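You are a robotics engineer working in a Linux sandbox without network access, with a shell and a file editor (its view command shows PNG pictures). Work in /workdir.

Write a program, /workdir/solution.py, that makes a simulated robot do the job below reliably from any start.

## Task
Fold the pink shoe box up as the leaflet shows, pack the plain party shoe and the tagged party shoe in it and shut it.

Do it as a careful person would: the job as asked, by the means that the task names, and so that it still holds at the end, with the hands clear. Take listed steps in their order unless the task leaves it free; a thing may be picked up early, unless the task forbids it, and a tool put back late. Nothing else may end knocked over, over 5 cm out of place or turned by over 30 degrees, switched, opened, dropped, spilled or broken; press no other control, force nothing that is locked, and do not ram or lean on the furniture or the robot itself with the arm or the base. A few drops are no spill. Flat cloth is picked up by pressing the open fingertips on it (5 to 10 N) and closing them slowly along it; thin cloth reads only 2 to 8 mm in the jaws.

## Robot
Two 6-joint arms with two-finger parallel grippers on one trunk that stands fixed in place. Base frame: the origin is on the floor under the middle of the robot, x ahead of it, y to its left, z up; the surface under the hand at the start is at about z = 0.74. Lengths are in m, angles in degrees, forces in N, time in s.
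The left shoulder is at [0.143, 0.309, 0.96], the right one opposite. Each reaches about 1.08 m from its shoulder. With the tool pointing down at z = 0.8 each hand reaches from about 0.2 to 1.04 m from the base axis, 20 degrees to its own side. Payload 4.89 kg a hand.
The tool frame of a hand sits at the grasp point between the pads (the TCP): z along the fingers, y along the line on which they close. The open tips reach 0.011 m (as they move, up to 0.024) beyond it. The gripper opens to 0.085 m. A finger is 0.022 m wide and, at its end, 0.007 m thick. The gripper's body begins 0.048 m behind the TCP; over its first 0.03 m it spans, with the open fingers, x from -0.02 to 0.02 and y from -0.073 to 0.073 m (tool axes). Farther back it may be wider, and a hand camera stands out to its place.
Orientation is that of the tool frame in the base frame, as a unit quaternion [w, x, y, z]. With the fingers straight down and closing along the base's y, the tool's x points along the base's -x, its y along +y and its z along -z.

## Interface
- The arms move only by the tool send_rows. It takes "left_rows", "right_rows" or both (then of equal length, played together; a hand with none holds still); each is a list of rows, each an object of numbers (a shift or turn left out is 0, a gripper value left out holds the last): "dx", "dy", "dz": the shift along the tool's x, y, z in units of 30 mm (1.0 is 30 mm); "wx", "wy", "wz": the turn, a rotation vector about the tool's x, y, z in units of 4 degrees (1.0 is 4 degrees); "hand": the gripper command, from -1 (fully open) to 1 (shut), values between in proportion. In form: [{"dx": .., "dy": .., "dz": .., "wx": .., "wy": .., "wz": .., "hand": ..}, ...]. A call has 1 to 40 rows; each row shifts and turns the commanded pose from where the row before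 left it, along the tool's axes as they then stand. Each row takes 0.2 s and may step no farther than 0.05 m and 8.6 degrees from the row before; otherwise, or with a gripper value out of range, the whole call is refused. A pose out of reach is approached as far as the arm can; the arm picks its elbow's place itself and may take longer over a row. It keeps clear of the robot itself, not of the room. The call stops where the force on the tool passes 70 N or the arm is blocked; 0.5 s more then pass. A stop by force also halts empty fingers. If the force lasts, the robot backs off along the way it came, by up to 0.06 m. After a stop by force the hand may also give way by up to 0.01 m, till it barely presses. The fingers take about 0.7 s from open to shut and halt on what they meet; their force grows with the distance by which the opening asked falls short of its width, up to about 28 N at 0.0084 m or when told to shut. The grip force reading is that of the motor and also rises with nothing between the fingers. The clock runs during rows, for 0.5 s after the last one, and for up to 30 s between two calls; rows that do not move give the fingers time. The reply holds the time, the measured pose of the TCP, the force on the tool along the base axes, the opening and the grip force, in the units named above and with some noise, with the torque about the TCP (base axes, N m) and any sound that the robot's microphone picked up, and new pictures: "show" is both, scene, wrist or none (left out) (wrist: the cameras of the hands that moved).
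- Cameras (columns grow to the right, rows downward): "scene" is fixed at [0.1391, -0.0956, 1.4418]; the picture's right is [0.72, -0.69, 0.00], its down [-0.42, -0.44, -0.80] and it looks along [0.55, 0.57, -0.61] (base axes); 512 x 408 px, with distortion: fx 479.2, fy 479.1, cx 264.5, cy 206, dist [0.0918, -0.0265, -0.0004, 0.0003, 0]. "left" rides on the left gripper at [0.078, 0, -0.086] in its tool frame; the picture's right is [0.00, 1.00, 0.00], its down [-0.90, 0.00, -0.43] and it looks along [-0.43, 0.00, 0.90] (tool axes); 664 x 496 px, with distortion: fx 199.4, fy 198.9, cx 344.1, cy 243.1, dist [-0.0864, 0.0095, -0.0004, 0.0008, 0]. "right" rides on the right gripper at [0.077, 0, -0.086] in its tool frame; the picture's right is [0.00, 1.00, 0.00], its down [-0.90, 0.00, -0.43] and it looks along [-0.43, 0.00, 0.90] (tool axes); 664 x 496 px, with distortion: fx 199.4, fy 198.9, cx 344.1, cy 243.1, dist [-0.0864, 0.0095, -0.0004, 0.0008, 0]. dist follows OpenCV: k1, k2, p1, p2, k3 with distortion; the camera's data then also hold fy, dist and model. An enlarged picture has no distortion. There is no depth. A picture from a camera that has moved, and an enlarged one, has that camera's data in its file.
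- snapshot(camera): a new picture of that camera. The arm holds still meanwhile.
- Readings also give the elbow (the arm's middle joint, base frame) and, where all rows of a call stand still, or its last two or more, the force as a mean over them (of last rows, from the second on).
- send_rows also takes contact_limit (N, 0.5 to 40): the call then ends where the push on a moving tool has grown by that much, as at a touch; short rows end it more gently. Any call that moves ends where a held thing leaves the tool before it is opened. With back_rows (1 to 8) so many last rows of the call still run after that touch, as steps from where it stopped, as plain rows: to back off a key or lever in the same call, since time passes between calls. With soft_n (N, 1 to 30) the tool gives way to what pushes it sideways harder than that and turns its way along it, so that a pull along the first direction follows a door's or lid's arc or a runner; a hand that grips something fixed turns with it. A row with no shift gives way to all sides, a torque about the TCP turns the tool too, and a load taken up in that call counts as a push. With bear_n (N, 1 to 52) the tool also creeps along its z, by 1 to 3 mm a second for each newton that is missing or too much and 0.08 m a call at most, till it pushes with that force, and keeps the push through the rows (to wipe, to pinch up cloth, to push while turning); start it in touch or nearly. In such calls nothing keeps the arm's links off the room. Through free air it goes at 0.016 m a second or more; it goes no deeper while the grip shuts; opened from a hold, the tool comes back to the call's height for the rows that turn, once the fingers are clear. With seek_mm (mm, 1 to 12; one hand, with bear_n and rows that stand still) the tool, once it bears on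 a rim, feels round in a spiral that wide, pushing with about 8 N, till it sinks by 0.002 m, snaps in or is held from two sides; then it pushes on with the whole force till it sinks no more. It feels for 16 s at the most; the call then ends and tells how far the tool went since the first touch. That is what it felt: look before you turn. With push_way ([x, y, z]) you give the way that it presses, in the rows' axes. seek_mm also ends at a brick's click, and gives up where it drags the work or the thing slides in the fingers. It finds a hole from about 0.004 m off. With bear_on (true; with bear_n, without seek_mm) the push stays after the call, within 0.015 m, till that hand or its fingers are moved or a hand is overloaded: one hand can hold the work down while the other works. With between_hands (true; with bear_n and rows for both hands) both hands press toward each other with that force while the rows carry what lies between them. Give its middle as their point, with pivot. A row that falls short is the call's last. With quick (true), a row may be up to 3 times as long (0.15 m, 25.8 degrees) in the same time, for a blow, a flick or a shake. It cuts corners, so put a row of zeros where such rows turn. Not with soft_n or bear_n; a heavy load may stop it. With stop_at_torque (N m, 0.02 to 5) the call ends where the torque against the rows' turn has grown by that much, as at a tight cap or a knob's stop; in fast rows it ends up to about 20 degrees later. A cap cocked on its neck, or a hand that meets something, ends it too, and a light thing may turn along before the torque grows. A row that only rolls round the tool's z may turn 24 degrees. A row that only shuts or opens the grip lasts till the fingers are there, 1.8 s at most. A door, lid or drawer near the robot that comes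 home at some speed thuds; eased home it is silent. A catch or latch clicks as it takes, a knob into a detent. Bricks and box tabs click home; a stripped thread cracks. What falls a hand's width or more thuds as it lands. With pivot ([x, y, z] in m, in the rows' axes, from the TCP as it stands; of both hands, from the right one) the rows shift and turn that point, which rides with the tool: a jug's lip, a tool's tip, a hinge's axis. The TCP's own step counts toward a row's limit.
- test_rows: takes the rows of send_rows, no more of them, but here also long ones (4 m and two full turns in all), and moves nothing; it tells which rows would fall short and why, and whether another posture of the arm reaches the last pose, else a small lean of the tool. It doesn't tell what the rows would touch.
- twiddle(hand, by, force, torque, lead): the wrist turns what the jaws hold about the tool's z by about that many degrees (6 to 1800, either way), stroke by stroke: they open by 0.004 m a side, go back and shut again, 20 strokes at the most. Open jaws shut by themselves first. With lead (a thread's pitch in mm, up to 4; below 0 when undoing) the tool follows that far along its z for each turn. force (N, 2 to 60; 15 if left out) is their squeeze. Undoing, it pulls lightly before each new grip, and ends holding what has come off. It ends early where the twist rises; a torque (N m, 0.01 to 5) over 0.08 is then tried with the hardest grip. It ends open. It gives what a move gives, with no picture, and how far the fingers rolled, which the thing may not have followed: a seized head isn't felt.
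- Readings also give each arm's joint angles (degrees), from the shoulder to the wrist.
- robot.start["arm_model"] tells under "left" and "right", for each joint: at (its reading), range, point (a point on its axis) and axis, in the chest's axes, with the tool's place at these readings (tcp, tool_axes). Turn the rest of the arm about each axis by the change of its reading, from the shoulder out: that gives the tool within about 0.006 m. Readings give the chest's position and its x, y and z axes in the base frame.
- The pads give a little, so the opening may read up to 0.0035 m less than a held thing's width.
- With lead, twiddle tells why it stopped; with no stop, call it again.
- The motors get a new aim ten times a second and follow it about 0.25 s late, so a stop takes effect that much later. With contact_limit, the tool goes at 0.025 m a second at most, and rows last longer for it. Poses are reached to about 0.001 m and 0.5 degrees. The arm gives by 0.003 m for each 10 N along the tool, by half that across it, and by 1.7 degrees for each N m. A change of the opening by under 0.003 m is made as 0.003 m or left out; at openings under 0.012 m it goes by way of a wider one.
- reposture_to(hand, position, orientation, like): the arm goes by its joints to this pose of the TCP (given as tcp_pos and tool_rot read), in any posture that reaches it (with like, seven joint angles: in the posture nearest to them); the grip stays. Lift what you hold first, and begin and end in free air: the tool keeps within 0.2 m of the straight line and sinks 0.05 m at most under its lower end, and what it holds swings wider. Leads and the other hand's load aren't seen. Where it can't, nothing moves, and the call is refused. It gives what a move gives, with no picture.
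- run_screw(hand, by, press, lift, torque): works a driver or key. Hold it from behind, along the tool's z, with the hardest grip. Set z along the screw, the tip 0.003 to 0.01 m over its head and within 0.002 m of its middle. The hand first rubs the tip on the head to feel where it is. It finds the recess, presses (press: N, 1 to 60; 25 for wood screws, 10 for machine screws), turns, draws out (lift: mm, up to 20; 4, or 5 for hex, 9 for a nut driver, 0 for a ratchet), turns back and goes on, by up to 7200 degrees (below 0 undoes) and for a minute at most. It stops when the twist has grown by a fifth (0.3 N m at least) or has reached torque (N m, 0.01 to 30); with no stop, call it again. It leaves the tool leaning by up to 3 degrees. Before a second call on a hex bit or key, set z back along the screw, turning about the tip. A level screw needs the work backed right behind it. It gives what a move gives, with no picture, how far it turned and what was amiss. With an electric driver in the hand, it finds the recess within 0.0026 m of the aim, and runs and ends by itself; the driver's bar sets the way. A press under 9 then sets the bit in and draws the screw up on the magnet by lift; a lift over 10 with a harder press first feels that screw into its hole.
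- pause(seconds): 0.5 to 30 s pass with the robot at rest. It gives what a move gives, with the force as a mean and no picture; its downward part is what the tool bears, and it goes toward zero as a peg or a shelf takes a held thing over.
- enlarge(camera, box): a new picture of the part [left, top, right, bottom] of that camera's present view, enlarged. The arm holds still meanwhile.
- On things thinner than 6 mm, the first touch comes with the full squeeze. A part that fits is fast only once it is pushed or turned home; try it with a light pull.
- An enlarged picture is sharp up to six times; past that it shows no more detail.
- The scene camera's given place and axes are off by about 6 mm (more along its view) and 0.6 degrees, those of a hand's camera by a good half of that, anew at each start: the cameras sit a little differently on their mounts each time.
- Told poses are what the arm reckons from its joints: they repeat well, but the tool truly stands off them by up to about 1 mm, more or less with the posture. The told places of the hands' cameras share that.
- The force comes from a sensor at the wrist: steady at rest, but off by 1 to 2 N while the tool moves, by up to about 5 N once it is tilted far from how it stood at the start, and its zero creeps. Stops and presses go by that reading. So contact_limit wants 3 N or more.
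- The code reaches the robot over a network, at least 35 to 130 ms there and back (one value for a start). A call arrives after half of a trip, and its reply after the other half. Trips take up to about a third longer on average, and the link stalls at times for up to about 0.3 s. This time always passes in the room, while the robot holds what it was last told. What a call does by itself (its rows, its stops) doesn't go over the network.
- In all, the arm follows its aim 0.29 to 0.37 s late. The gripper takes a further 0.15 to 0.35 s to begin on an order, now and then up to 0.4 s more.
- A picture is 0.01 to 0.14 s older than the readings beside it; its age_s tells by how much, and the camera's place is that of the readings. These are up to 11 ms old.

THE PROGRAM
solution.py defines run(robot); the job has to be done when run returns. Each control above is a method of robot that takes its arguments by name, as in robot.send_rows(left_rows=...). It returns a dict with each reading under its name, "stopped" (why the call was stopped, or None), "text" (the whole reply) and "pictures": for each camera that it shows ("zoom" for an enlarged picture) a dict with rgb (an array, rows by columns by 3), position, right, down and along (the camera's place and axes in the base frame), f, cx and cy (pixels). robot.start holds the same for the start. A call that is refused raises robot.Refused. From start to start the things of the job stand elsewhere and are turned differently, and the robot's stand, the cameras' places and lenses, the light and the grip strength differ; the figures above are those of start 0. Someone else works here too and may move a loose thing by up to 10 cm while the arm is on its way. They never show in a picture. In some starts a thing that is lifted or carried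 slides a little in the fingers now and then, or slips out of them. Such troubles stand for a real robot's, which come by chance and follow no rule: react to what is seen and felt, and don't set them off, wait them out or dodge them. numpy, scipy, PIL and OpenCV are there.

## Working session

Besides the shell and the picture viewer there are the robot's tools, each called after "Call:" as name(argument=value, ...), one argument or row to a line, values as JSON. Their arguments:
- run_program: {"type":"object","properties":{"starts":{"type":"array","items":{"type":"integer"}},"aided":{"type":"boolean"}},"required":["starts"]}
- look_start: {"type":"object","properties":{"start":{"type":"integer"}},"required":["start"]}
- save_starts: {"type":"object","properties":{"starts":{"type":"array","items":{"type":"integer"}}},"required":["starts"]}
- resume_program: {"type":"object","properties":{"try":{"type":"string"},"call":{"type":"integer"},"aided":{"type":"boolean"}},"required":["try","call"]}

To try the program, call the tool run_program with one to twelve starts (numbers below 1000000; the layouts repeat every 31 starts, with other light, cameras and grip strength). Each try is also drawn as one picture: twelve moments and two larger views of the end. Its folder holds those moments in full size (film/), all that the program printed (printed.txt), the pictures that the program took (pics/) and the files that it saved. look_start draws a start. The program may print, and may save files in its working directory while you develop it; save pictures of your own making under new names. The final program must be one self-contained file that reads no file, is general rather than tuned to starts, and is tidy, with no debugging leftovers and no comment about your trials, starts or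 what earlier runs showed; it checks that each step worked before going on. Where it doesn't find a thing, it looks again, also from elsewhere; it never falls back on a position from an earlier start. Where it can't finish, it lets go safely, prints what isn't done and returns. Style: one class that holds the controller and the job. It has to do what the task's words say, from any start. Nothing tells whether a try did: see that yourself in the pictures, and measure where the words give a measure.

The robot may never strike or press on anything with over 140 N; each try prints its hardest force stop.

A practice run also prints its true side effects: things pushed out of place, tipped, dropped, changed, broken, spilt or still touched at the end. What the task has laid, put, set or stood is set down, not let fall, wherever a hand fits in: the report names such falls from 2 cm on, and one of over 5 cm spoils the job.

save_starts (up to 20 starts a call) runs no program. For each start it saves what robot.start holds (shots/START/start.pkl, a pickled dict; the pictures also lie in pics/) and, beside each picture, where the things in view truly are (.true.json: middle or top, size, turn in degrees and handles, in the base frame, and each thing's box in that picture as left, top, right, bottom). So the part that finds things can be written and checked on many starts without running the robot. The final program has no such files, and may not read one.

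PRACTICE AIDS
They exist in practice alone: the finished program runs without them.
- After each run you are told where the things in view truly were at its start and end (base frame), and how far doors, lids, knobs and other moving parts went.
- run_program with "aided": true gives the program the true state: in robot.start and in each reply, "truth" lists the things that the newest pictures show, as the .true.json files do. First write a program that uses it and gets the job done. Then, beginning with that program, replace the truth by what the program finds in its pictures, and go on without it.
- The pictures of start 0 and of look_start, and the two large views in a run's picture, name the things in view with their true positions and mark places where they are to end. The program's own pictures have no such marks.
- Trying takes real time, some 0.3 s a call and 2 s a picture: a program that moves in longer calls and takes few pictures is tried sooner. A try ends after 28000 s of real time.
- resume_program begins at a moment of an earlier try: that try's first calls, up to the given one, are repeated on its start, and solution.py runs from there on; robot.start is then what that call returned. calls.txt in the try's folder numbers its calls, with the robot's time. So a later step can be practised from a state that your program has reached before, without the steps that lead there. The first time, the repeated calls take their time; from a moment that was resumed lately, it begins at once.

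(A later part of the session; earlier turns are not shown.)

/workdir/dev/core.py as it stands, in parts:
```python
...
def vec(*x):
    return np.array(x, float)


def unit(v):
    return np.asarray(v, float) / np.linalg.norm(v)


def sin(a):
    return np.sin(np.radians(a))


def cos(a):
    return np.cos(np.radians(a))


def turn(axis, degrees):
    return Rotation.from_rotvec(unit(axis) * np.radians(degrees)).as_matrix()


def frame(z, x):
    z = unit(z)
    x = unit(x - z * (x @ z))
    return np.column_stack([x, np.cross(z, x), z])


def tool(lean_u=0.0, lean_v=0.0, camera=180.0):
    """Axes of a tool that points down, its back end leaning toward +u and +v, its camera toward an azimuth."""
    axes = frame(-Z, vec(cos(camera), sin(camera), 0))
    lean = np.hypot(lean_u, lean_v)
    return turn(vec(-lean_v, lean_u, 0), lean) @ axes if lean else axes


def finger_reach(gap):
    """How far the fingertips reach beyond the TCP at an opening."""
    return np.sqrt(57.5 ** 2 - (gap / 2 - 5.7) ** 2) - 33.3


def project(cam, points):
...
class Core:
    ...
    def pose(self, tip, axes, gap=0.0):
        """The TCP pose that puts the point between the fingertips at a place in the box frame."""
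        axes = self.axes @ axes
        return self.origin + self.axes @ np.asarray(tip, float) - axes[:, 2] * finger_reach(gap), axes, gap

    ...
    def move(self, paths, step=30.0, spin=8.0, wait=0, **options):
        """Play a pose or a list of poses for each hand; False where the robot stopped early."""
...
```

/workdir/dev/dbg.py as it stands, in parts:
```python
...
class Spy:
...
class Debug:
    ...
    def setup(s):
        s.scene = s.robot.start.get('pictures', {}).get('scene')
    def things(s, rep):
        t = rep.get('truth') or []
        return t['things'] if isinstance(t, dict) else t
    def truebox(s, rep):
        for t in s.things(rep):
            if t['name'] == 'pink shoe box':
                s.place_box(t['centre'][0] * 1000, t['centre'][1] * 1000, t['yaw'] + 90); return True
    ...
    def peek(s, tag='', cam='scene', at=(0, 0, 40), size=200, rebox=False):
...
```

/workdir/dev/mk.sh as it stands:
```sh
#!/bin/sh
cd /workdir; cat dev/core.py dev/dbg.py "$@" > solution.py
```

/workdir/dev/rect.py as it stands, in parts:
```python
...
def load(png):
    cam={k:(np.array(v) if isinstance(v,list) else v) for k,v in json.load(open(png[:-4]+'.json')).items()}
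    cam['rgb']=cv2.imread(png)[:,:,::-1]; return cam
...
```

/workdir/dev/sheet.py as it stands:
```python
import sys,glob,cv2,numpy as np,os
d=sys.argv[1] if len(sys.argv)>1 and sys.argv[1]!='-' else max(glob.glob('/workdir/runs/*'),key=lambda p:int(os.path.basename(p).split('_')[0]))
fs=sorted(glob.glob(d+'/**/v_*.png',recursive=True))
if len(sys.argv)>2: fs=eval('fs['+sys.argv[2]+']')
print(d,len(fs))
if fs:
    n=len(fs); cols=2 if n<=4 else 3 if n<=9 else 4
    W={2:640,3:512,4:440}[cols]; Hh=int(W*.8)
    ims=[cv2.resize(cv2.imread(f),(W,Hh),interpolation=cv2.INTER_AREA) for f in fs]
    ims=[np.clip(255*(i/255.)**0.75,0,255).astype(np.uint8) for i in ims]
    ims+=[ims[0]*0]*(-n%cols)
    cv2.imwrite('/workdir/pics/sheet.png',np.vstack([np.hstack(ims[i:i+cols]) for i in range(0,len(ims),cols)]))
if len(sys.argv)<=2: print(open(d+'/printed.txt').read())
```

Call:
run_program(
  starts=[10],
  aided=true,
)

```text
start 10: the program ran to its end; ended at 40 s after 22 calls; force stops 0; side effects: none; picture: runs/013_start10/film.png
truly, at the start (base frame, m): pink shoe box middle [0.659, -0.012, 0.741], turned -126.0 degrees; plain party shoe middle [0.974, 0.12, 0.76], turned -64.0 degrees; pink shoe box inside top [0.663, -0.014, 0.743], turned -126.0 degrees; tagged party shoe middle [0.6, -0.288, 0.76], turned -12.0 degrees; pink shoe box left front ear middle [0.657, 0.157, 0.741], turned to -0.0 degrees (shut 90.0, open 0.0); pink shoe box right back ear middle [0.661, -0.18, 0.741], turned to 0.0 degrees (shut 90.0, open 0.0); pink shoe box right lid wing middle [0.753, -0.227, 0.741], turned to 0.0 degrees (shut 90.0, open 0.0); pink shoe box left inner wall middle [0.781, 0.159, 0.741], turned to 0.0 degrees (shut 90.0, open 0.0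); pink shoe box left wall top middle [0.761, 0.131, 0.741], turned to 0.0 degrees (shut 90.0, open 0.0); pink shoe box right inner wall middle [0.538, -0.182, 0.741], turned to 0.0 degrees (shut 90.0, open 0.0); pink shoe box right wall top middle [0.558, -0.154, 0.741], turned to 0.0 degrees (shut 90.0, open 0.0); pink shoe box left outer wall middle [0.741, 0.102, 0.741], turned to 0.0 degrees (shut 90.0, open 0.0); pink shoe box right outer wall middle [0.578, -0.126, 0.741], turned to 0.0 degrees (shut 90.0, open 0.0); pink shoe box front wall middle [0.578, 0.047, 0.741], turned to 0.0 degrees (shut 90.0, open 0.0); pink shoe box back wall middle [0.741, -0.07, 0.741], turned to -0.0 degrees (shut 90.0, open 0.0); pink shoe box lid middle [0.822, -0.128, 0.741], turned to -0.0 degrees (shut 90.0, open 0.0)
truly, at the end (base frame, m): pink shoe box middle [0.661, -0.012, 0.742], turned -125.0 degrees; plain party shoe middle [0.974, 0.12, 0.76], turned -64.0 degrees; pink shoe box inside top [0.665, -0.015, 0.743], turned -125.0 degrees; tagged party shoe middle [0.6, -0.288, 0.76], turned -12.0 degrees; pink shoe box back wall middle [0.743, -0.071, 0.742], turned to -0.0 degrees (shut 90.0, open 0.0); pink shoe box front wall middle [0.583, 0.043, 0.758], turned to 31.2 degrees (shut 90.0, open 0.0); pink shoe box right outer wall middle [0.58, -0.126, 0.742], turned to 0.0 degrees (shut 90.0, open 0.0); pink shoe box right back ear middle [0.663, -0.181, 0.742], turned to 0.0 degrees (shut 90.0, open 0.0); pink shoe box right front ear middle [0.505, -0.068, 0.757], turned to 0.0 degrees (shut 90.0, open 0.0); pink shoe box right wall top middle [0.56, -0.155, 0.742], turned to -0.0 degrees (shut 90.0, open 0.0); pink shoe box lid middle [0.824, -0.128, 0.742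], turned to 0.0 degrees (shut 90.0, open 0.0); pink shoe box right inner wall middle [0.54, -0.183, 0.742], turned to -0.0 degrees (shut 90.0, open 0.0); pink shoe box left front ear middle [0.663, 0.154, 0.757], turned to -0.0 degrees (shut 90.0, open 0.0); pink shoe box right lid wing middle [0.755, -0.227, 0.742], turned to 0.0 degrees (shut 90.0, open 0.0); pink shoe box left outer wall middle [0.743, 0.102, 0.742], turned to 0.0 degrees (shut 90.0, open 0.0); pink shoe box left back ear middle [0.821, 0.041, 0.742], turned to 0.0 degrees (shut 90.0, open 0.0)
truly, parts that move: pink shoe box left front ear turns from 90 (shut) to 0 (open) degrees: -0 at the start, -0 to -0 on the way, -0 at the end; pink shoe box right back ear turns from 90 (shut) to 0 (open) degrees: 0 at the start, 0 to 0 on the way, 0 at the end; pink shoe box right lid wing turns from 90 (shut) to 0 (open) degrees: 0 at the start, 0 to 0 on the way, 0 at the end; pink shoe box left inner wall turns from 90 (shut) to 0 (open) degrees: 0 at the start, 0 to 0 on the way, 0 at the end; pink shoe box left wall top turns from 90 (shut) to 0 (open) degrees: 0 at the start, 0 to 0 on the way, 0 at the end; pink shoe box right inner wall turns from 90 (shut) to 0 (open) degrees: 0 at the start, 0 to 0 on the way, -0 at the end; pink shoe box right wall top turns from 90 (shut) to 0 (open) degrees: 0 at the start, 0 to 0 on the way, -0 at the end; pink shoe box left outer wall turns from 90 (shut) to 0 (open) degrees: 0 at the start, 0 to 0 on the way, 0 at the end
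[1] |l [ -0.1 0.3 119.9] F[-0.2 0.3 0.2] w0.0
   TRUTH g180  box [0. 0. 1.] a0.0 t0 BW=-0 FW=0 L=-0 LBE=0 LFE=-0 LOW=0 LWT=0 RBE=0 RFE=-0 RIW=0 ROW=0 RWT=0
[3] |l [ -0.1 0. 120.1] F[-0. 0.4 0.1] w0.0
   TRUTH g110  box [0. 0. 1.] a0.0 t0 BW=-0 FW=0 L=-0 LBE=0 LFE=-0 LOW=0 LWT=0 RBE=0 RFE=-0 RIW=0 ROW=0 RWT=0
[5] |l [ -0.3 -0.2 120.3] F[-0.2 -0.3 0.5] w39.6
   TRUTH g250  box [0. 0. 1.] a0.0 t0 BW=-0 FW=0 L=-0 LBE=0 LFE=-0 LOW=0 LWT=0 RBE=0 RFE=-0 RIW=0 ROW=0 RWT=0
[7] |l [-150.5 -30.1 59.9] F[0.2 0.1 0.6] w0.0 |r [ 39.6 -29.9 59.8] F[ 0.5 -1.6 -0.3] w0.0
[8] |l [-148. -30.3 7.9] F[-0. -0.1 0.5] w0.0
[9] |r [ 40.1 -30.1 10.9] F[ 0.4 -0.8 -0.6] w0.0
[10] pressed |r [ 40.3 -29.8 2.9] F[ -4.3 -10.2 44.3] w0.0
[11] |l [-148.5 -30.9 -0.1] F[-0.4 -0.9 1.9] w0.0 STOP stopped in row 7 (left hand): the force on the tool changed by as much as was asked; the c
[12] |l [-142.2 -29.7 0.1] F[-15.2 0.2 6.3] w0.0 err[-4.9 0.2 0.7]
[12] |r [ 40.4 -29.8 3. ] F[-3.3 -9.8 43.3] w0.0
[13] |l [-142.1 -29.6 0.1] F[-17.5 -1.7 9.4] w0.0 err[-6.1 0.4 0.7]
[13] |r [ 40.4 -29.7 3. ] F[-2.5 -9.5 43.2] w0.0
[14] a8 |l [-141.1 -29.5 4.2] F[-14.7 1.9 -0.8] w0.0 err[-5.6 0.5 -3.1]
[15] a16 |l [-140. -29.3 12.1] F[-16. -0.1 -1.2] w0.0 err[-6. 0.7 -2.9]
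[16] a30 |l [-135.2 -29. 25.8] F[-19.3 1.3 2.5] w0.0 err[-6.5 1. -1.8]
[17] a48 |l [-122.9 -29. 44.2] F[-18.5 0.5 11.5] w0.0 err[-5.6 1. 2.8]
[18] a66 |l [-104. -28.9 50.5] F[-4.5 0.4 2.3] w0.0 err[-1.7 1.1 -0.5]
   TRUTH up  box [2.4 1.8 1. ] a1.0 t0 BW=0 FW=66 L=-0 LBE=0 LFE=-0 LOW=0 RBE=0 RFE=0 RIW=-0 RLW=0 ROW=0 RWT=-0
[20] |l [-160.8 -29.4 59.4] F[ 0.3 0.1 -0.1] w0.0
[21] |r [ 40.2 -28.7 41.1] F[ 0.6 -0.4 -1. ] w0.0 err[ 0. 1.5 -21.6]
   TRUTH off  box [1.6 1.2 2. ] a1.0 t0 BW=-0 FW=31 L=0 LBE=0 LFE=-0 LOW=0 RBE=0 RFE=0 RIW=-0 RLW=0 ROW=0 RWT=-0
```

```bash
cd /workdir; python3 dev/sheet.py - :3; ls runs/013_start10/pics; cat runs/013_start10/pics/002_zoom.json
```

```text
/workdir/runs/013_start10 3
000_left.json
000_left.png
000_right.json
000_right.png
000_scene.json
000_scene.png
002_zoom.json
002_zoom.png
005_zoom.json
005_zoom.png
008_zoom.json
008_zoom.png
025_right.json
025_right.png
028_zoom.json
028_zoom.png
{"position": [0.1532, -0.1841, 1.5295], "right": [0.2538, -0.9673, 0.0], "down": [-0.6987, -0.1833, -0.6916], "along": [0.6689, 0.1755, -0.7223], "f": 1164.8, "cx": 313.0, "cy": 203.5, "age_s": 0.103}
```

View /workdir/pics/sheet.png

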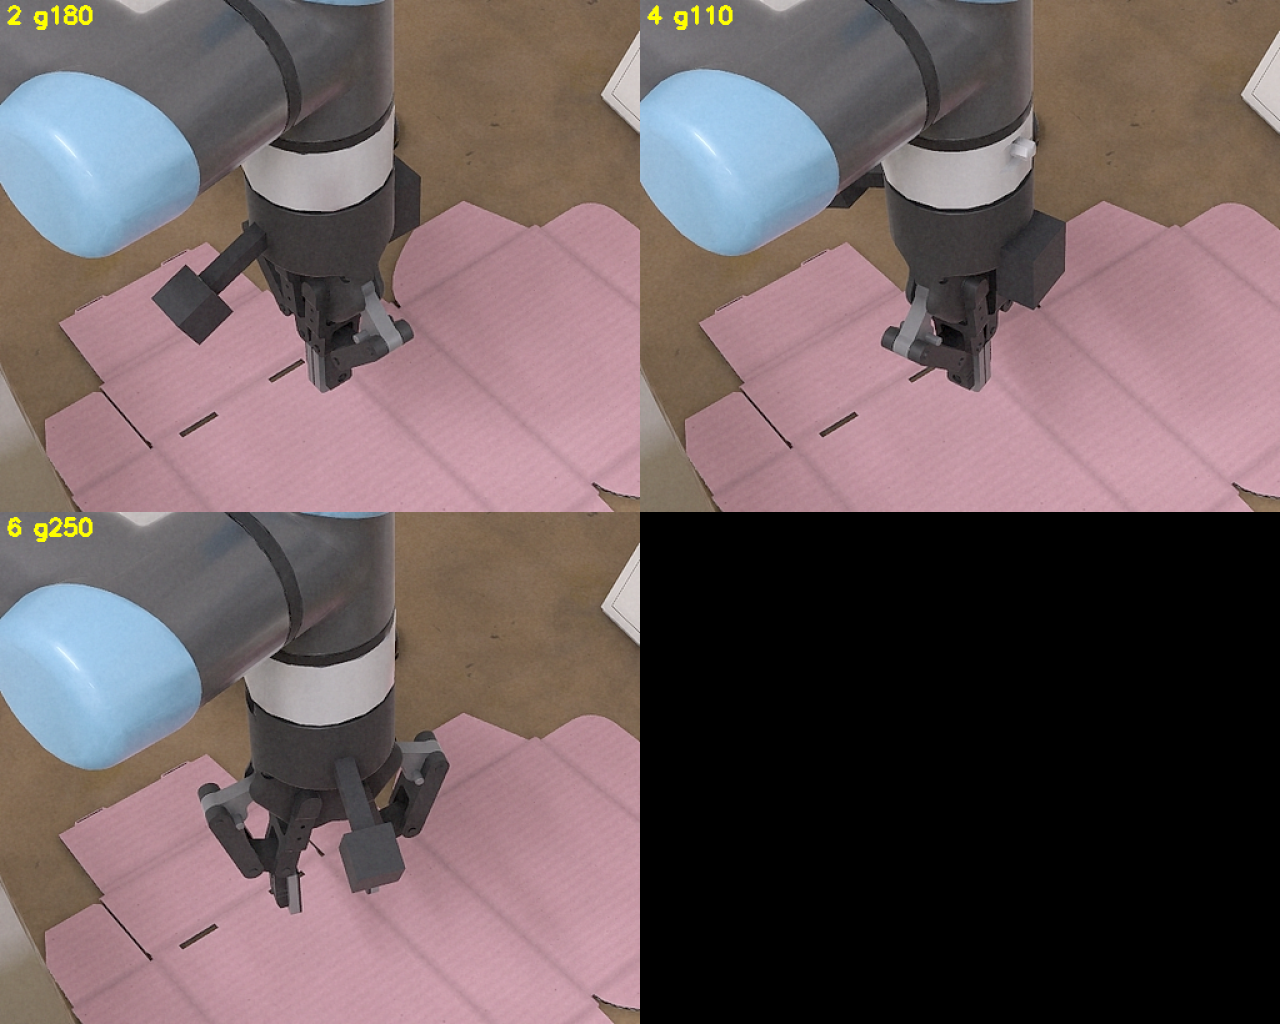

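```bash
cd /workdir; cat > dev/model.py <<'EOF'
"offline clearance and reach model"
import sys,pickle,json,numpy as np,cv2
sys.path.insert(0,'/workdir/dev')
from core import *
np.set_printoptions(precision=1, suppress=True, linewidth=220)
def boxpts(c,h,R=np.eye(3),d=5):
    ax=[np.linspace(-x,x,max(2,int(np.ceil(2*x/d))+1)) for x in h]
    P=np.stack(np.meshgrid(*ax,indexing='ij'),-1).reshape(-1,3)
    P=P[(np.abs(np.abs(P)-h)<1e-6).any(1)]
    return P@R.T+c
def bar(a,b,hx,r):
    a,b=vec(0,*a),vec(0,*b); R=frame(b-a,U); return boxpts((a+b)/2,vec(hx,r,np.linalg.norm(b-a)/2+r*.7),R)
def cyl(r,z0,z1):
    a=np.arange(0,360,12); return np.array([[r*cos(x),r*sin(x),z] for x in a for z in np.arange(z0,z1+1,8)])
def gripper(gap):
    "points in the tool frame (TCP origin), by part"
    t=finger_reach(gap); g=gap/2; parts={}
    jz=t-44; ang=np.degrees(np.arcsin((g-5.7)/57.5)); a=39.8-ang
    el=vec(30.6+31.5*cos(a)+3.76*sin(a),-83.8+31.5*sin(a)-3.76*cos(a))
    f=boxpts(vec(0,g+3,t-18.7),vec(11,3,18.7),d=3); f2=boxpts(vec(0,g+7,t-30),vec(8,5,10),d=3)
    link=np.vstack([bar((g+7,jz),(g+25.7,jz-7),13.5,6.5),bar((g+25.7,jz-7),el,13.5,7),bar(el,(30.6,-83.8),6,7),bar((12.7,-77.3),(g+7,jz),19.5,6)])
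    m=vec(1,-1,1)
    parts['finger+']=np.vstack([f,f2]); parts['finger-']=np.vstack([f,f2])*m
    parts['link']=np.vstack([link,link*m])
    parts['body']=np.vstack([cyl(38,-142,-90),boxpts(vec(0,0,-78),vec(30,37,12),d=8)])
    parts['cam']=np.vstack([boxpts(vec(85,0,-101),vec(15,15,13),turn(V,-25.5)),boxpts(vec(57,0,-113),vec(22,5,5),turn(V,-25))])
    parts['plug']=boxpts(vec(-49,0,-108),vec(13,18,22))
    parts['wrist']=cyl(42,-290,-145)
    return parts
SHAPES={'wall':[(0,-105),(63,-105),(63,105),(0,105)],'ear':[(0,2),(60,2),(64,6),(64,44),(40,57),(0,60.5)],
 'outer':[(0,-70.5),(63,-70.5),(63,70.5),(0,70.5)],'top':[(0,-67),(6.7,-67),(6.7,67),(0,67)],'inner':[(0,-67),(60,-63.5),(60,63.5),(0,67)],
 'lid':[(0,-97),(134.5,-97),(134.5,97),(0,97)],'wing':[(0,0),(15,4),(29,15),(42,33),(53,58),(53,108),(0,126)],
 'tuck':[(0,-92),(37,-92),(51,-86),(57,-72),(57,72),(51,86),(37,92),(0,92)],'base':[(-69,-108),(69,-108),(69,108),(-69,108)]}
def panels(a):
    "name -> (origin, outward direction, direction along the crease, polygon)"
    g=lambda k:a.get(k,0); out={'base':(1.3*Z,U,V,SHAPES['base'])}
    def fold(o,d,n,ang): return o,cos(ang)*d+sin(ang)*n,cos(ang)*n-sin(ang)*d
    for nm,e in(('F',-1),('B',1)):
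        o,d,n=fold(vec(69*e,0,1.3),e*U,Z,g(nm+'W')); out[nm+'W']=(o,d,V,SHAPES['wall'])
        for sn,s in(('L',1),('R',-1)):
            o2,d2,_=fold(o+105*s*V,s*V,n,g(sn+nm+'E')); out[sn+nm+'E']=(o2,d2,d,SHAPES['ear'])
    o,d,n=fold(o+63*d,d,n,g('L')); out['L']=(o,d,V,SHAPES['lid'])
    o2,d2,_=fold(o+134.5*d,d,n,g('T')); out['T']=(o2,d2,V,SHAPES['tuck'])
    for sn,s in(('L',1),('R',-1)):
        o2,d2,_=fold(o+97*s*V,s*V,n,g(sn+'LW')); out[sn+'LW']=(o2,d2,d,SHAPES['wing'])
        o2,d2,n2=fold(vec(0,108.3*s,1.3),s*V,Z,g(sn+'OW')); out[sn+'OW']=(o2,d2,U,SHAPES['outer'])
        o2,d2,n2=fold(o2+63.2*d2,d2,n2,g(sn+'WT')); out[sn+'WT']=(o2,d2,U,SHAPES['top'])
        o2,d2,n2=fold(o2+6.7*d2,d2,n2,g(sn+'IW')); out[sn+'IW']=(o2,d2,U,SHAPES['inner'])
    return out
def dist(P,panel):
    o,d,c,poly=panel; q=P-o; x=np.stack([q@d,q@c],1); h=np.abs(q@np.cross(d,c))-1.3
    poly=np.array(poly,float); e=np.roll(poly,-1,0)-poly
    rel=x[:,None]-poly; t=np.clip((rel*e).sum(-1)/(e*e).sum(-1),0,1); dd=np.linalg.norm(rel-t[...,None]*e,axis=-1).min(1)
    cr=e[:,0]*rel[...,1]-e[:,1]*rel[...,0]; dd[(cr>=0).all(1)|(cr<=0).all(1)]=0
    return np.hypot(dd,np.maximum(h,0))
_g={}
def clear(tip,R,gap,angles,limit=12):
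    if round(gap) not in _g: _g[round(gap)]=gripper(gap)
    tcp=np.asarray(tip,float)-R[:,2]*finger_reach(gap); out={}
    pan=panels(angles)
    for k,P in _g[round(gap)].items():
        P=P@R.T+tcp
        if P[:,2].min()<limit: out[k+':table']=P[:,2].min()
        for n,p in pan.items():
            d=dist(P,p).min()
            if d<limit: out[k+':'+n]=d
    return out
def sweep(items,limit=12):
    best={}
    for i,it in enumerate(items):
        for k,v in clear(*it,limit=limit).items():
            if k not in best or v<best[k][0]: best[k]=(v,i)
    return ' '.join(f'{k}={v:.0f}@{i}' for k,(v,i) in sorted(best.items(),key=lambda kv:kv[1]))
class Arm:
    def __init__(s,h,start=None):
        st=start or pickle.load(open('/workdir/shots/10/start.pkl','rb')); m=st['arm_model'][h]; i=[0,1,3,4,5,6]; c=1000*vec(*st['chest position'])
        s.at=np.array(m['at'])[i]; s.range=np.array(m['range'])[i]; s.pt=1000*np.array(m['point'])[i]+c; s.ax=np.array([unit(m['axis'][k]) for k in i])
        s.tcp=1000*np.array(m['tcp'])+c; s.R=quat2(st[h+'_tool_rot']); s.q=s.at.copy()
    def fk(s,q):
        R=np.eye(3); t=np.zeros(3); pts=[]; axs=[]
        Rs=Rotation.from_rotvec(s.ax*np.radians(q-s.at)[:,None]).as_matrix()
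        for p,a,Q in zip(s.pt,s.ax,Rs):
            pts.append(R@p+t); axs.append(R@a); t=t+R@(p-Q@p); R=R@Q
        return R@s.tcp+t,R@s.R,np.array(pts),np.array(axs)
    def ik(s,p,R,q=None):
        q=(s.q if q is None else q).copy()
        for it in range(40):
            p0,R0,pts,axs=s.fk(q); e=np.r_[p-p0,300*Rotation.from_matrix(R@R0.T).as_rotvec()]
            if np.abs(e).max()<.3: break
            J=np.vstack([np.cross(axs,p0-pts).T,300*axs.T]); dq=J.T@np.linalg.solve(J@J.T+100*np.eye(6),e)
            q=np.clip(q+np.degrees(dq)*min(1,.3/np.abs(dq).max()),*s.range.T)
        s.q=q; return np.abs(e).max()
    def capsules(s,q=None):
        p,R,pts,ax=s.fk(s.q if q is None else q); b,sh,el,w1,w2,fl=pts; a=ax[1]; side=np.sign((el-sh)@a)
        e0=el-a*((el-sh)@a); wc=fl-R[:,2]*100
        return [(sh,e0,58),(e0,el,62),(el,w1,45),(w1-a*side*-40,w2,48),(w2,wc,45),(wc-R[:,2]*40,fl+R[:,2]*60,45),(p-R[:,2]*70-R[:,1]*45,p-R[:,2]*70+R[:,1]*45,22),(p-R[:,2]*100,p-R[:,2]*100+R[:,0]*85,22),(p-R[:,2]*50,p+R[:,2]*15,14)]
def quat2(q): return Rotation.from_quat([q[1],q[2],q[3],q[0]]).as_matrix()
def capdist(A,B):
    t=np.linspace(0,1,12)[:,None]; best=1e9
    for a0,a1,ra in A:
        for b0,b1,rb in B:
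            best=min(best,np.linalg.norm((a0+t*(a1-a0))[:,None]-(b0+t*(b1-b0))[None],axis=-1).min()-ra-rb)
    return best
if __name__=='__main__':
    ims=[]
    for f,(gap,cam) in zip(('002','005','008'),((0,180),(0,110),(40,250))):
        c={k:np.array(v) for k,v in json.load(open(f'/workdir/runs/013_start10/pics/{f}_zoom.json')).items()}; im=cv2.imread(f'/workdir/runs/013_start10/pics/{f}_zoom.png')
        B=turn(Z,-36); R=B@tool(0,0,cam); tcp=vec(659,-12,860)-R[:,2]*finger_reach(gap); im=cv2.resize(im,None,fx=2,fy=2)
        for k,P in gripper(gap).items():
            if k=='wrist': continue
            m=cv2.convexHull((2*project(c,P@R.T+tcp)).astype(np.int32)); cv2.polylines(im,[m],True,(0,255,0),1)
        ims.append(im[200:850,250:950])
    cv2.imwrite('/workdir/pics/fit.png',np.hstack(ims))
EOF
python3 dev/model.py
```

```text
(no output)
```

View /workdir/pics/fit.png

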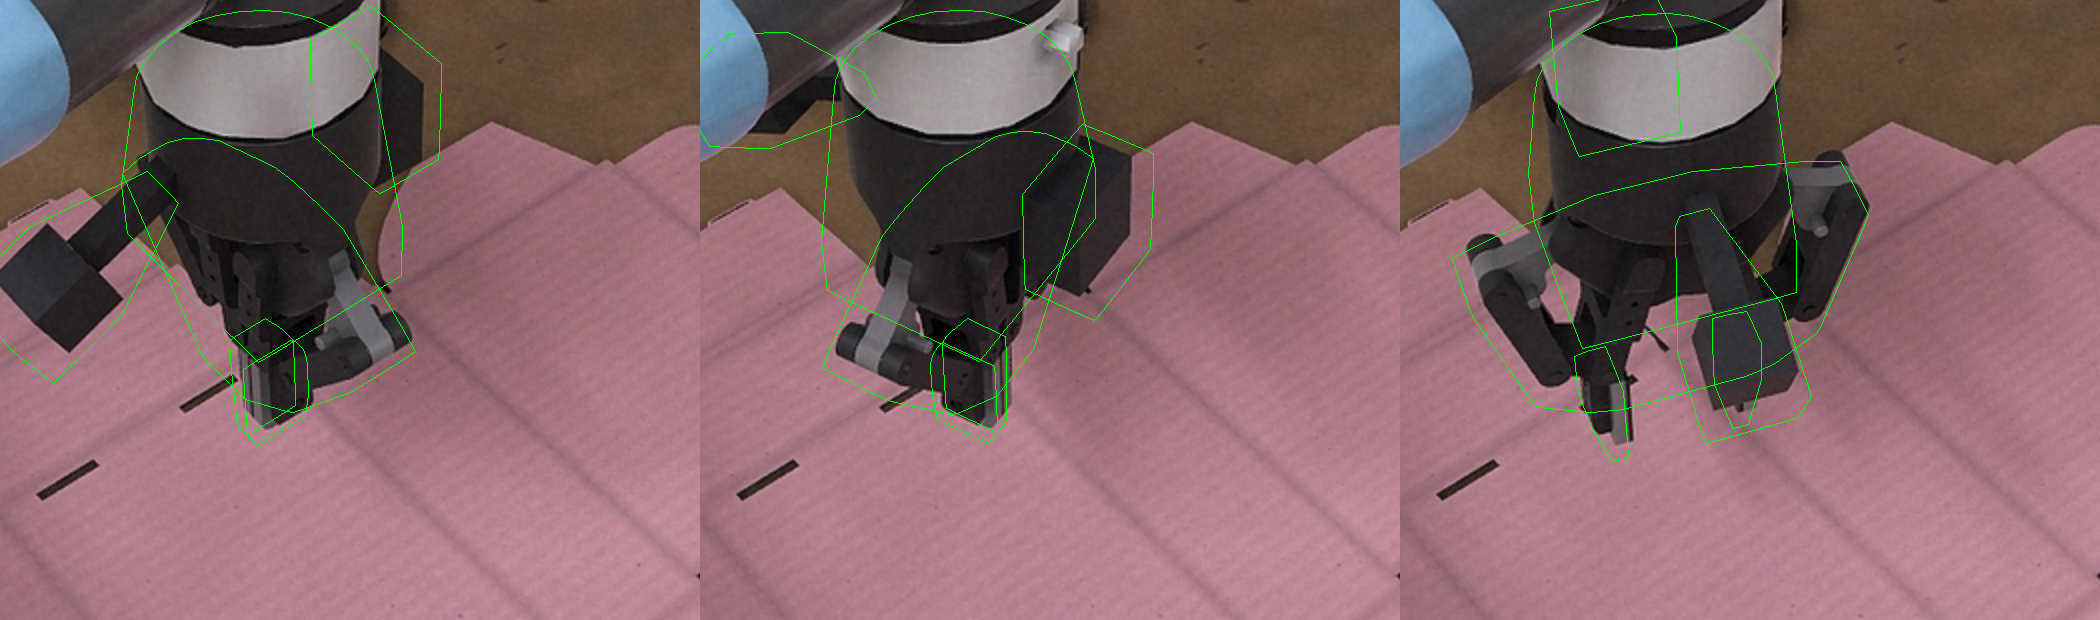

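```bash
cd /workdir; cat > /tmp/a.py <<'EOF'
import sys; sys.path.insert(0,'/workdir/dev')
from model import *
res=[]
for u,v in ((-40,20),(-40,60),(-45,-20)):
  for az in (90,110,130,150,170):
    for lean in (40,48):
      for cam in range(0,360,30):
        R=tool(lean*cos(az),lean*sin(az),cam); tip=vec(u,v,6)
        c=clear(tip,R,0,dict(BW=137,L=8,FW=31),limit=40)
        m=min([x for k,x in c.items() if not(k.startswith('finger') and k.split(':')[1] in('base','table','FW','LOW')) and not k.startswith('link:base') and not k.startswith('link:table')]+[40])
        res.append((m,u,v,az,lean,cam,min(c,key=lambda k:c[k] if not k.startswith('finger') else 99)))
res.sort(reverse=True)
for r in res[:25]: print(r)
EOF
python3 /tmp/a.py; python3 dev/geo.py 2>/dev/null | head -0; cat > dev/layouts.py <<'EOF'
import json,glob,numpy as np,pickle
def layout(s):
    d={}
    for f in glob.glob(f'/workdir/shots/{s}/pics/*.true.json'):
        for t in json.load(open(f))['things']: d[t['name']]=t
    return d
if __name__=='__main__':
  for s in range(16):
    d=layout(s); b=d['pink shoe box']; c=np.array(b['centre']); a=np.radians(b['yaw']+90)
    R=np.array([[np.cos(a),np.sin(a),0],[-np.sin(a),np.cos(a),0],[0,0,1]])
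    out=[f'{s:2d} {c[0]:.3f} {c[1]:.3f} a={np.degrees(a):.0f}']
    for k in ['plain party shoe','tagged party shoe','leaflet']:
        if k in d: out.append(f"{k[:5]} {np.round(1000*(R@(np.array(d[k]['centre'])-c))[:2])} {(d[k]['yaw']-np.degrees(a)+180)%360-180:.0f}")
    print('  '.join(out))
EOF
python3 dev/layouts.py
```

```text
(np.float64(2.2116117132564916), -40, 60, 150, 48, 0, 'body:LFE')
(np.float64(0.0), -40, 60, 170, 48, 330, 'link:FW')
(np.float64(0.0), -40, 60, 170, 48, 300, 'link:FW')
(np.float64(0.0), -40, 60, 170, 48, 270, 'link:FW')
(np.float64(0.0), -40, 60, 170, 48, 240, 'link:FW')
(np.float64(0.0), -40, 60, 170, 48, 210, 'link:FW')
(np.float64(0.0), -40, 60, 170, 48, 180, 'plug:L')
(np.float64(0.0), -40, 60, 170, 48, 150, 'link:FW')
(np.float64(0.0), -40, 60, 170, 48, 120, 'link:FW')
(np.float64(0.0), -40, 60, 170, 48, 90, 'link:FW')
(np.float64(0.0), -40, 60, 170, 48, 60, 'link:FW')
(np.float64(0.0), -40, 60, 170, 48, 30, 'link:FW')
(np.float64(0.0), -40, 60, 170, 48, 0, 'cam:T')
(np.float64(0.0), -40, 60, 170, 40, 330, 'body:L')
(np.float64(0.0), -40, 60, 170, 40, 300, 'link:FW')
(np.float64(0.0), -40, 60, 170, 40, 270, 'link:FW')
(np.float64(0.0), -40, 60, 170, 40, 240, 'link:FW')
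(np.float64(0.0), -40, 60, 170, 40, 210, 'link:L')
(np.float64(0.0), -40, 60, 170, 40, 180, 'body:L')
(np.float64(0.0), -40, 60, 170, 40, 150, 'body:L')
(np.float64(0.0), -40, 60, 170, 40, 120, 'link:FW')
(np.float64(0.0), -40, 60, 170, 40, 90, 'link:FW')
(np.float64(0.0), -40, 60, 170, 40, 60, 'link:FW')
(np.float64(0.0), -40, 60, 170, 40, 30, 'link:L')
(np.float64(0.0), -40, 60, 170, 40, 0, 'body:L')
 0 0.549 0.478 a=2  plain [202. 245.] 23  tagge [  88. -297.] 15
 1 0.676 -0.088 a=-18  plain [309. 130.] -39  tagge [  68. -281.] -6
 2 0.627 -0.085 a=-39  plain [248. 233.] -26  tagge [ 139. -272.] -14  leafl [431. -50.] -98
 3 0.614 0.001 a=-71  plain [-55. 305.] 35  tagge [ 336. -101.] 55  leafl [417. 203.] -64
 4 0.564 -0.064 a=-32  plain [277. 234.] -6  tagge [  27. -278.] 8
 5 0.692 0.069 a=-65  plain [120. 306.] 15  tagge [ 279. -190.] 27  leafl [450. 106.] -70
 6 0.691 0.047 a=-58  plain [ -2. 315.] -9  tagge [ 226. -207.] 32
 7 0.690 -0.004 a=-54  plain [161. 261.] -1  tagge [ 267. -199.] -24
 8 0.699 -0.057 a=-28  plain [198. 215.] -37  tagge [  67. -330.] -11
 9 0.675 -0.140 a=-59  plain [133. 269.] 11  tagge [ 225. -223.] 21
10 0.659 -0.012 a=-36  plain [177. 292.] -28  tagge [ 114. -258.] 24
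11 0.534 -0.047 a=-26  plain [269. 268.] -55  tagge [  20. -284.] -20
12 0.664 0.011 a=-66  plain [166. 313.] 48  tagge [ 220. -231.] 18
13 0.664 -0.038 a=-59  plain [180. 257.] 17  tagge [ 248. -233.] 29
14 0.704 0.084 a=-53  plain [178. 238.] 5  tagge [ 221. -260.] 18
15 0.630 0.035 a=-30  plain [296. 210.] -13  tagge [ 113. -302.] -38
```

```bash
cd /workdir; cat > dev/e11.py <<'EOF'
class J(Debug, Core):
    pass
def run(robot):
    d = J(Spy(robot)); d.setup(); d.truebox(robot.start)
    RL = tool(-10, 0, 180); RW = tool(0, -52, 270)
    d.move({'left': d.pose((-102, 0, 70), RL), 'right': d.pose((60, -100, 120), tool(0, -40, 230))})
    d.move({'right': d.pose((215, -190, 110), RW)})
    d.move({'left': [d.pose((-102, 0, 35), RL), d.pose((-110, 0, 5), RL)]}, step=6, wait=2)
    d.peek('seesaw', at=(80, 0, 40), size=280); d.peek('l', 'left'); r = d.peek('r', 'right')
    for t in d.things(r):
        print(t['name'][14:], d.axes.T @ (1000 * vec(*t['centre']) - d.origin), end='; ')
EOF
dev/mk.sh dev/e11.py
```

```text
(no output)
```

Call:
resume_program(
  try="013_start10",
  call=22,
  aided=true,
)

```text
start 10: the program crashed; ended at 49 s after 7 calls; force stops 0; side effects: shoebox front is still touched; picture: runs/014_start10/film.png
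truly, at the start (base frame, m): pink shoe box middle [0.659, -0.012, 0.741], turned -126.0 degrees; plain party shoe middle [0.974, 0.12, 0.76], turned -64.0 degrees; pink shoe box inside top [0.663, -0.014, 0.743], turned -126.0 degrees; tagged party shoe middle [0.6, -0.288, 0.76], turned -12.0 degrees; pink shoe box left front ear middle [0.657, 0.157, 0.741], turned to -0.0 degrees (shut 90.0, open 0.0); pink shoe box right back ear middle [0.661, -0.18, 0.741], turned to 0.0 degrees (shut 90.0, open 0.0); pink shoe box right lid wing middle [0.753, -0.227, 0.741], turned to 0.0 degrees (shut 90.0, open 0.0); pink shoe box left inner wall middle [0.781, 0.159, 0.741], turned to 0.0 degrees (shut 90.0, open 0.0); pink shoe box left wall top middle [0.761, 0.131, 0.741], turned to 0.0 degrees (shut 90.0, open 0.0); pink shoe box right inner wall middle [0.538, -0.182, 0.741], turned to 0.0 degrees (shut 90.0, open 0.0); pink shoe box right wall top middle [0.558, -0.154, 0.741], turned to 0.0 degrees (shut 90.0, open 0.0); pink shoe box left outer wall middle [0.741, 0.102, 0.741], turned to 0.0 degrees (shut 90.0, open 0.0); pink shoe box right outer wall middle [0.578, -0.126, 0.741], turned to 0.0 degrees (shut 90.0, open 0.0); pink shoe box front wall middle [0.578, 0.047, 0.741], turned to 0.0 degrees (shut 90.0, open 0.0); pink shoe box back wall middle [0.741, -0.07, 0.741], turned to -0.0 degrees (shut 90.0, open 0.0); pink shoe box lid middle [0.822, -0.128, 0.741], turned to -0.0 degrees (shut 90.0, open 0.0)
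truly, at the end (base frame, m): pink shoe box middle [0.662, -0.013, 0.752], turned -125.0 degrees; plain party shoe middle [0.974, 0.12, 0.76], turned -64.0 degrees; pink shoe box inside top [0.665, -0.015, 0.754], turned -125.0 degrees; tagged party shoe middle [0.6, -0.288, 0.76], turned -12.0 degrees; pink shoe box front wall middle [0.581, 0.045, 0.743], turned to 10.7 degrees (shut 90.0, open 0.0); pink shoe box right lid wing middle [0.755, -0.226, 0.78], turned to 0.0 degrees (shut 90.0, open 0.0); pink shoe box right front ear middle [0.503, -0.067, 0.743], turned to 0.0 degrees (shut 90.0, open 0.0); pink shoe box left front ear middle [0.66, 0.155, 0.743], turned to -0.0 degrees (shut 90.0, open 0.0); pink shoe box right back ear middle [0.664, -0.18, 0.766], turned to 0.0 degrees (shut 90.0, open 0.0); pink shoe box right outer wall middle [0.581, -0.127, 0.752], turned to 0.0 degrees (shut 90.0, open 0.0); pink shoe box left outer wall middle [0.743, 0.102, 0.752], turned to 0.0 degrees (shut 90.0, open 0.0); pink shoe box right wall top middle [0.561, -0.155, 0.752], turned to -0.0 degrees (shut 90.0, open 0.0); pink shoe box left wall top middle [0.763, 0.13, 0.752], turned to -0.0 degrees (shut 90.0, open 0.0); pink shoe box back wall middle [0.743, -0.07, 0.766], turned to -0.8 degrees (shut 90.0, open 0.0); pink shoe box lid middle [0.823, -0.127, 0.78], turned to -0.0 degrees (shut 90.0, open 0.0); pink shoe box tuck flap middle [0.9, -0.181, 0.792], turned to -0.0 degrees (shut 90.0, open 0.0)
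truly, parts that move: pink shoe box left front ear turns from 90 (shut) to 0 (open) degrees: -0 at the start, -0 to -0 on the way, -0 at the end; pink shoe box right back ear turns from 90 (shut) to 0 (open) degrees: 0 at the start, 0 to 0 on the way, 0 at the end; pink shoe box right lid wing turns from 90 (shut) to 0 (open) degrees: 0 at the start, 0 to 0 on the way, 0 at the end; pink shoe box left inner wall turns from 90 (shut) to 0 (open) degrees: 0 at the start, 0 to 0 on the way, 0 at the end; pink shoe box left wall top turns from 90 (shut) to 0 (open) degrees: 0 at the start, 0 to 0 on the way, -0 at the end; pink shoe box right inner wall turns from 90 (shut) to 0 (open) degrees: 0 at the start, 0 to 0 on the way, -0 at the end; pink shoe box right wall top turns from 90 (shut) to 0 (open) degrees: 0 at the start, 0 to 0 on the way, -0 at the end; pink shoe box left outer wall turns from 90 (shut) to 0 (open) degrees: 0 at the start, 0 to 0 on the way, 0 at the end
[1] |l [-102. -0.2 70.3] F[-0.3 0.4 0. ] w0.0 |r [ 60.2 -99.9 120.9] F[ 1. -1.4 -1.8] w0.0
[2] |r [ 215.4 -190.8 110.3] F[ 0.4 -0.9 -1. ] w0.0
[3] |l [-110.6 -0.1 6.4] F[-0.1 0.3 2.4] w0.0 err[-0.6 -0.2 1.4]
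   TRUTH seesaw  box [ 1.4 -0.2 12. ] a0.0 t8 BW=-1 FW=11 L=-0 LFE=-0 LOW=0 LWT=-0 RBE=0 RFE=0 RLW=0 ROW=0 RWT=-0 TF=-0
   TRUTH l  box [ 1.4 -0.2 12. ] a0.0 t8 BW=-1 FW=11 L=-0 LFE=-0 LOW=0 LWT=-0 RBE=0 RFE=0 RLW=0 ROW=0 RWT=-0 TF=-0
   TRUTH r  box [ 1.4 -0.2 12. ] a0.0 t8 BW=-1 FW=11 L=-0 LFE=-0 LOW=0 LWT=-0 RBE=0 RFE=0 RLW=0 ROW=0 RWT=-0 TF=-0
 [ 1.4 -0.2 12. ]; oe [180.7 287.7  20. ]; Traceback (most recent call last):
  File "<frozen runpy>", line 203, in _run_module_as_main
  File "<frozen runpy>", line 88, in _run_code
  File "solution.py", line 212, in run
    print(t['name'][14:], d.axes.T @ (1000 * vec(*t['centre']) - d.origin), end='; ')
                                                  ~^^^^^^^^^^
KeyError: 'centre'
```

```bash
cd /workdir; python3 dev/sheet.py - :
```

```text
/workdir/runs/014_start10 3
```

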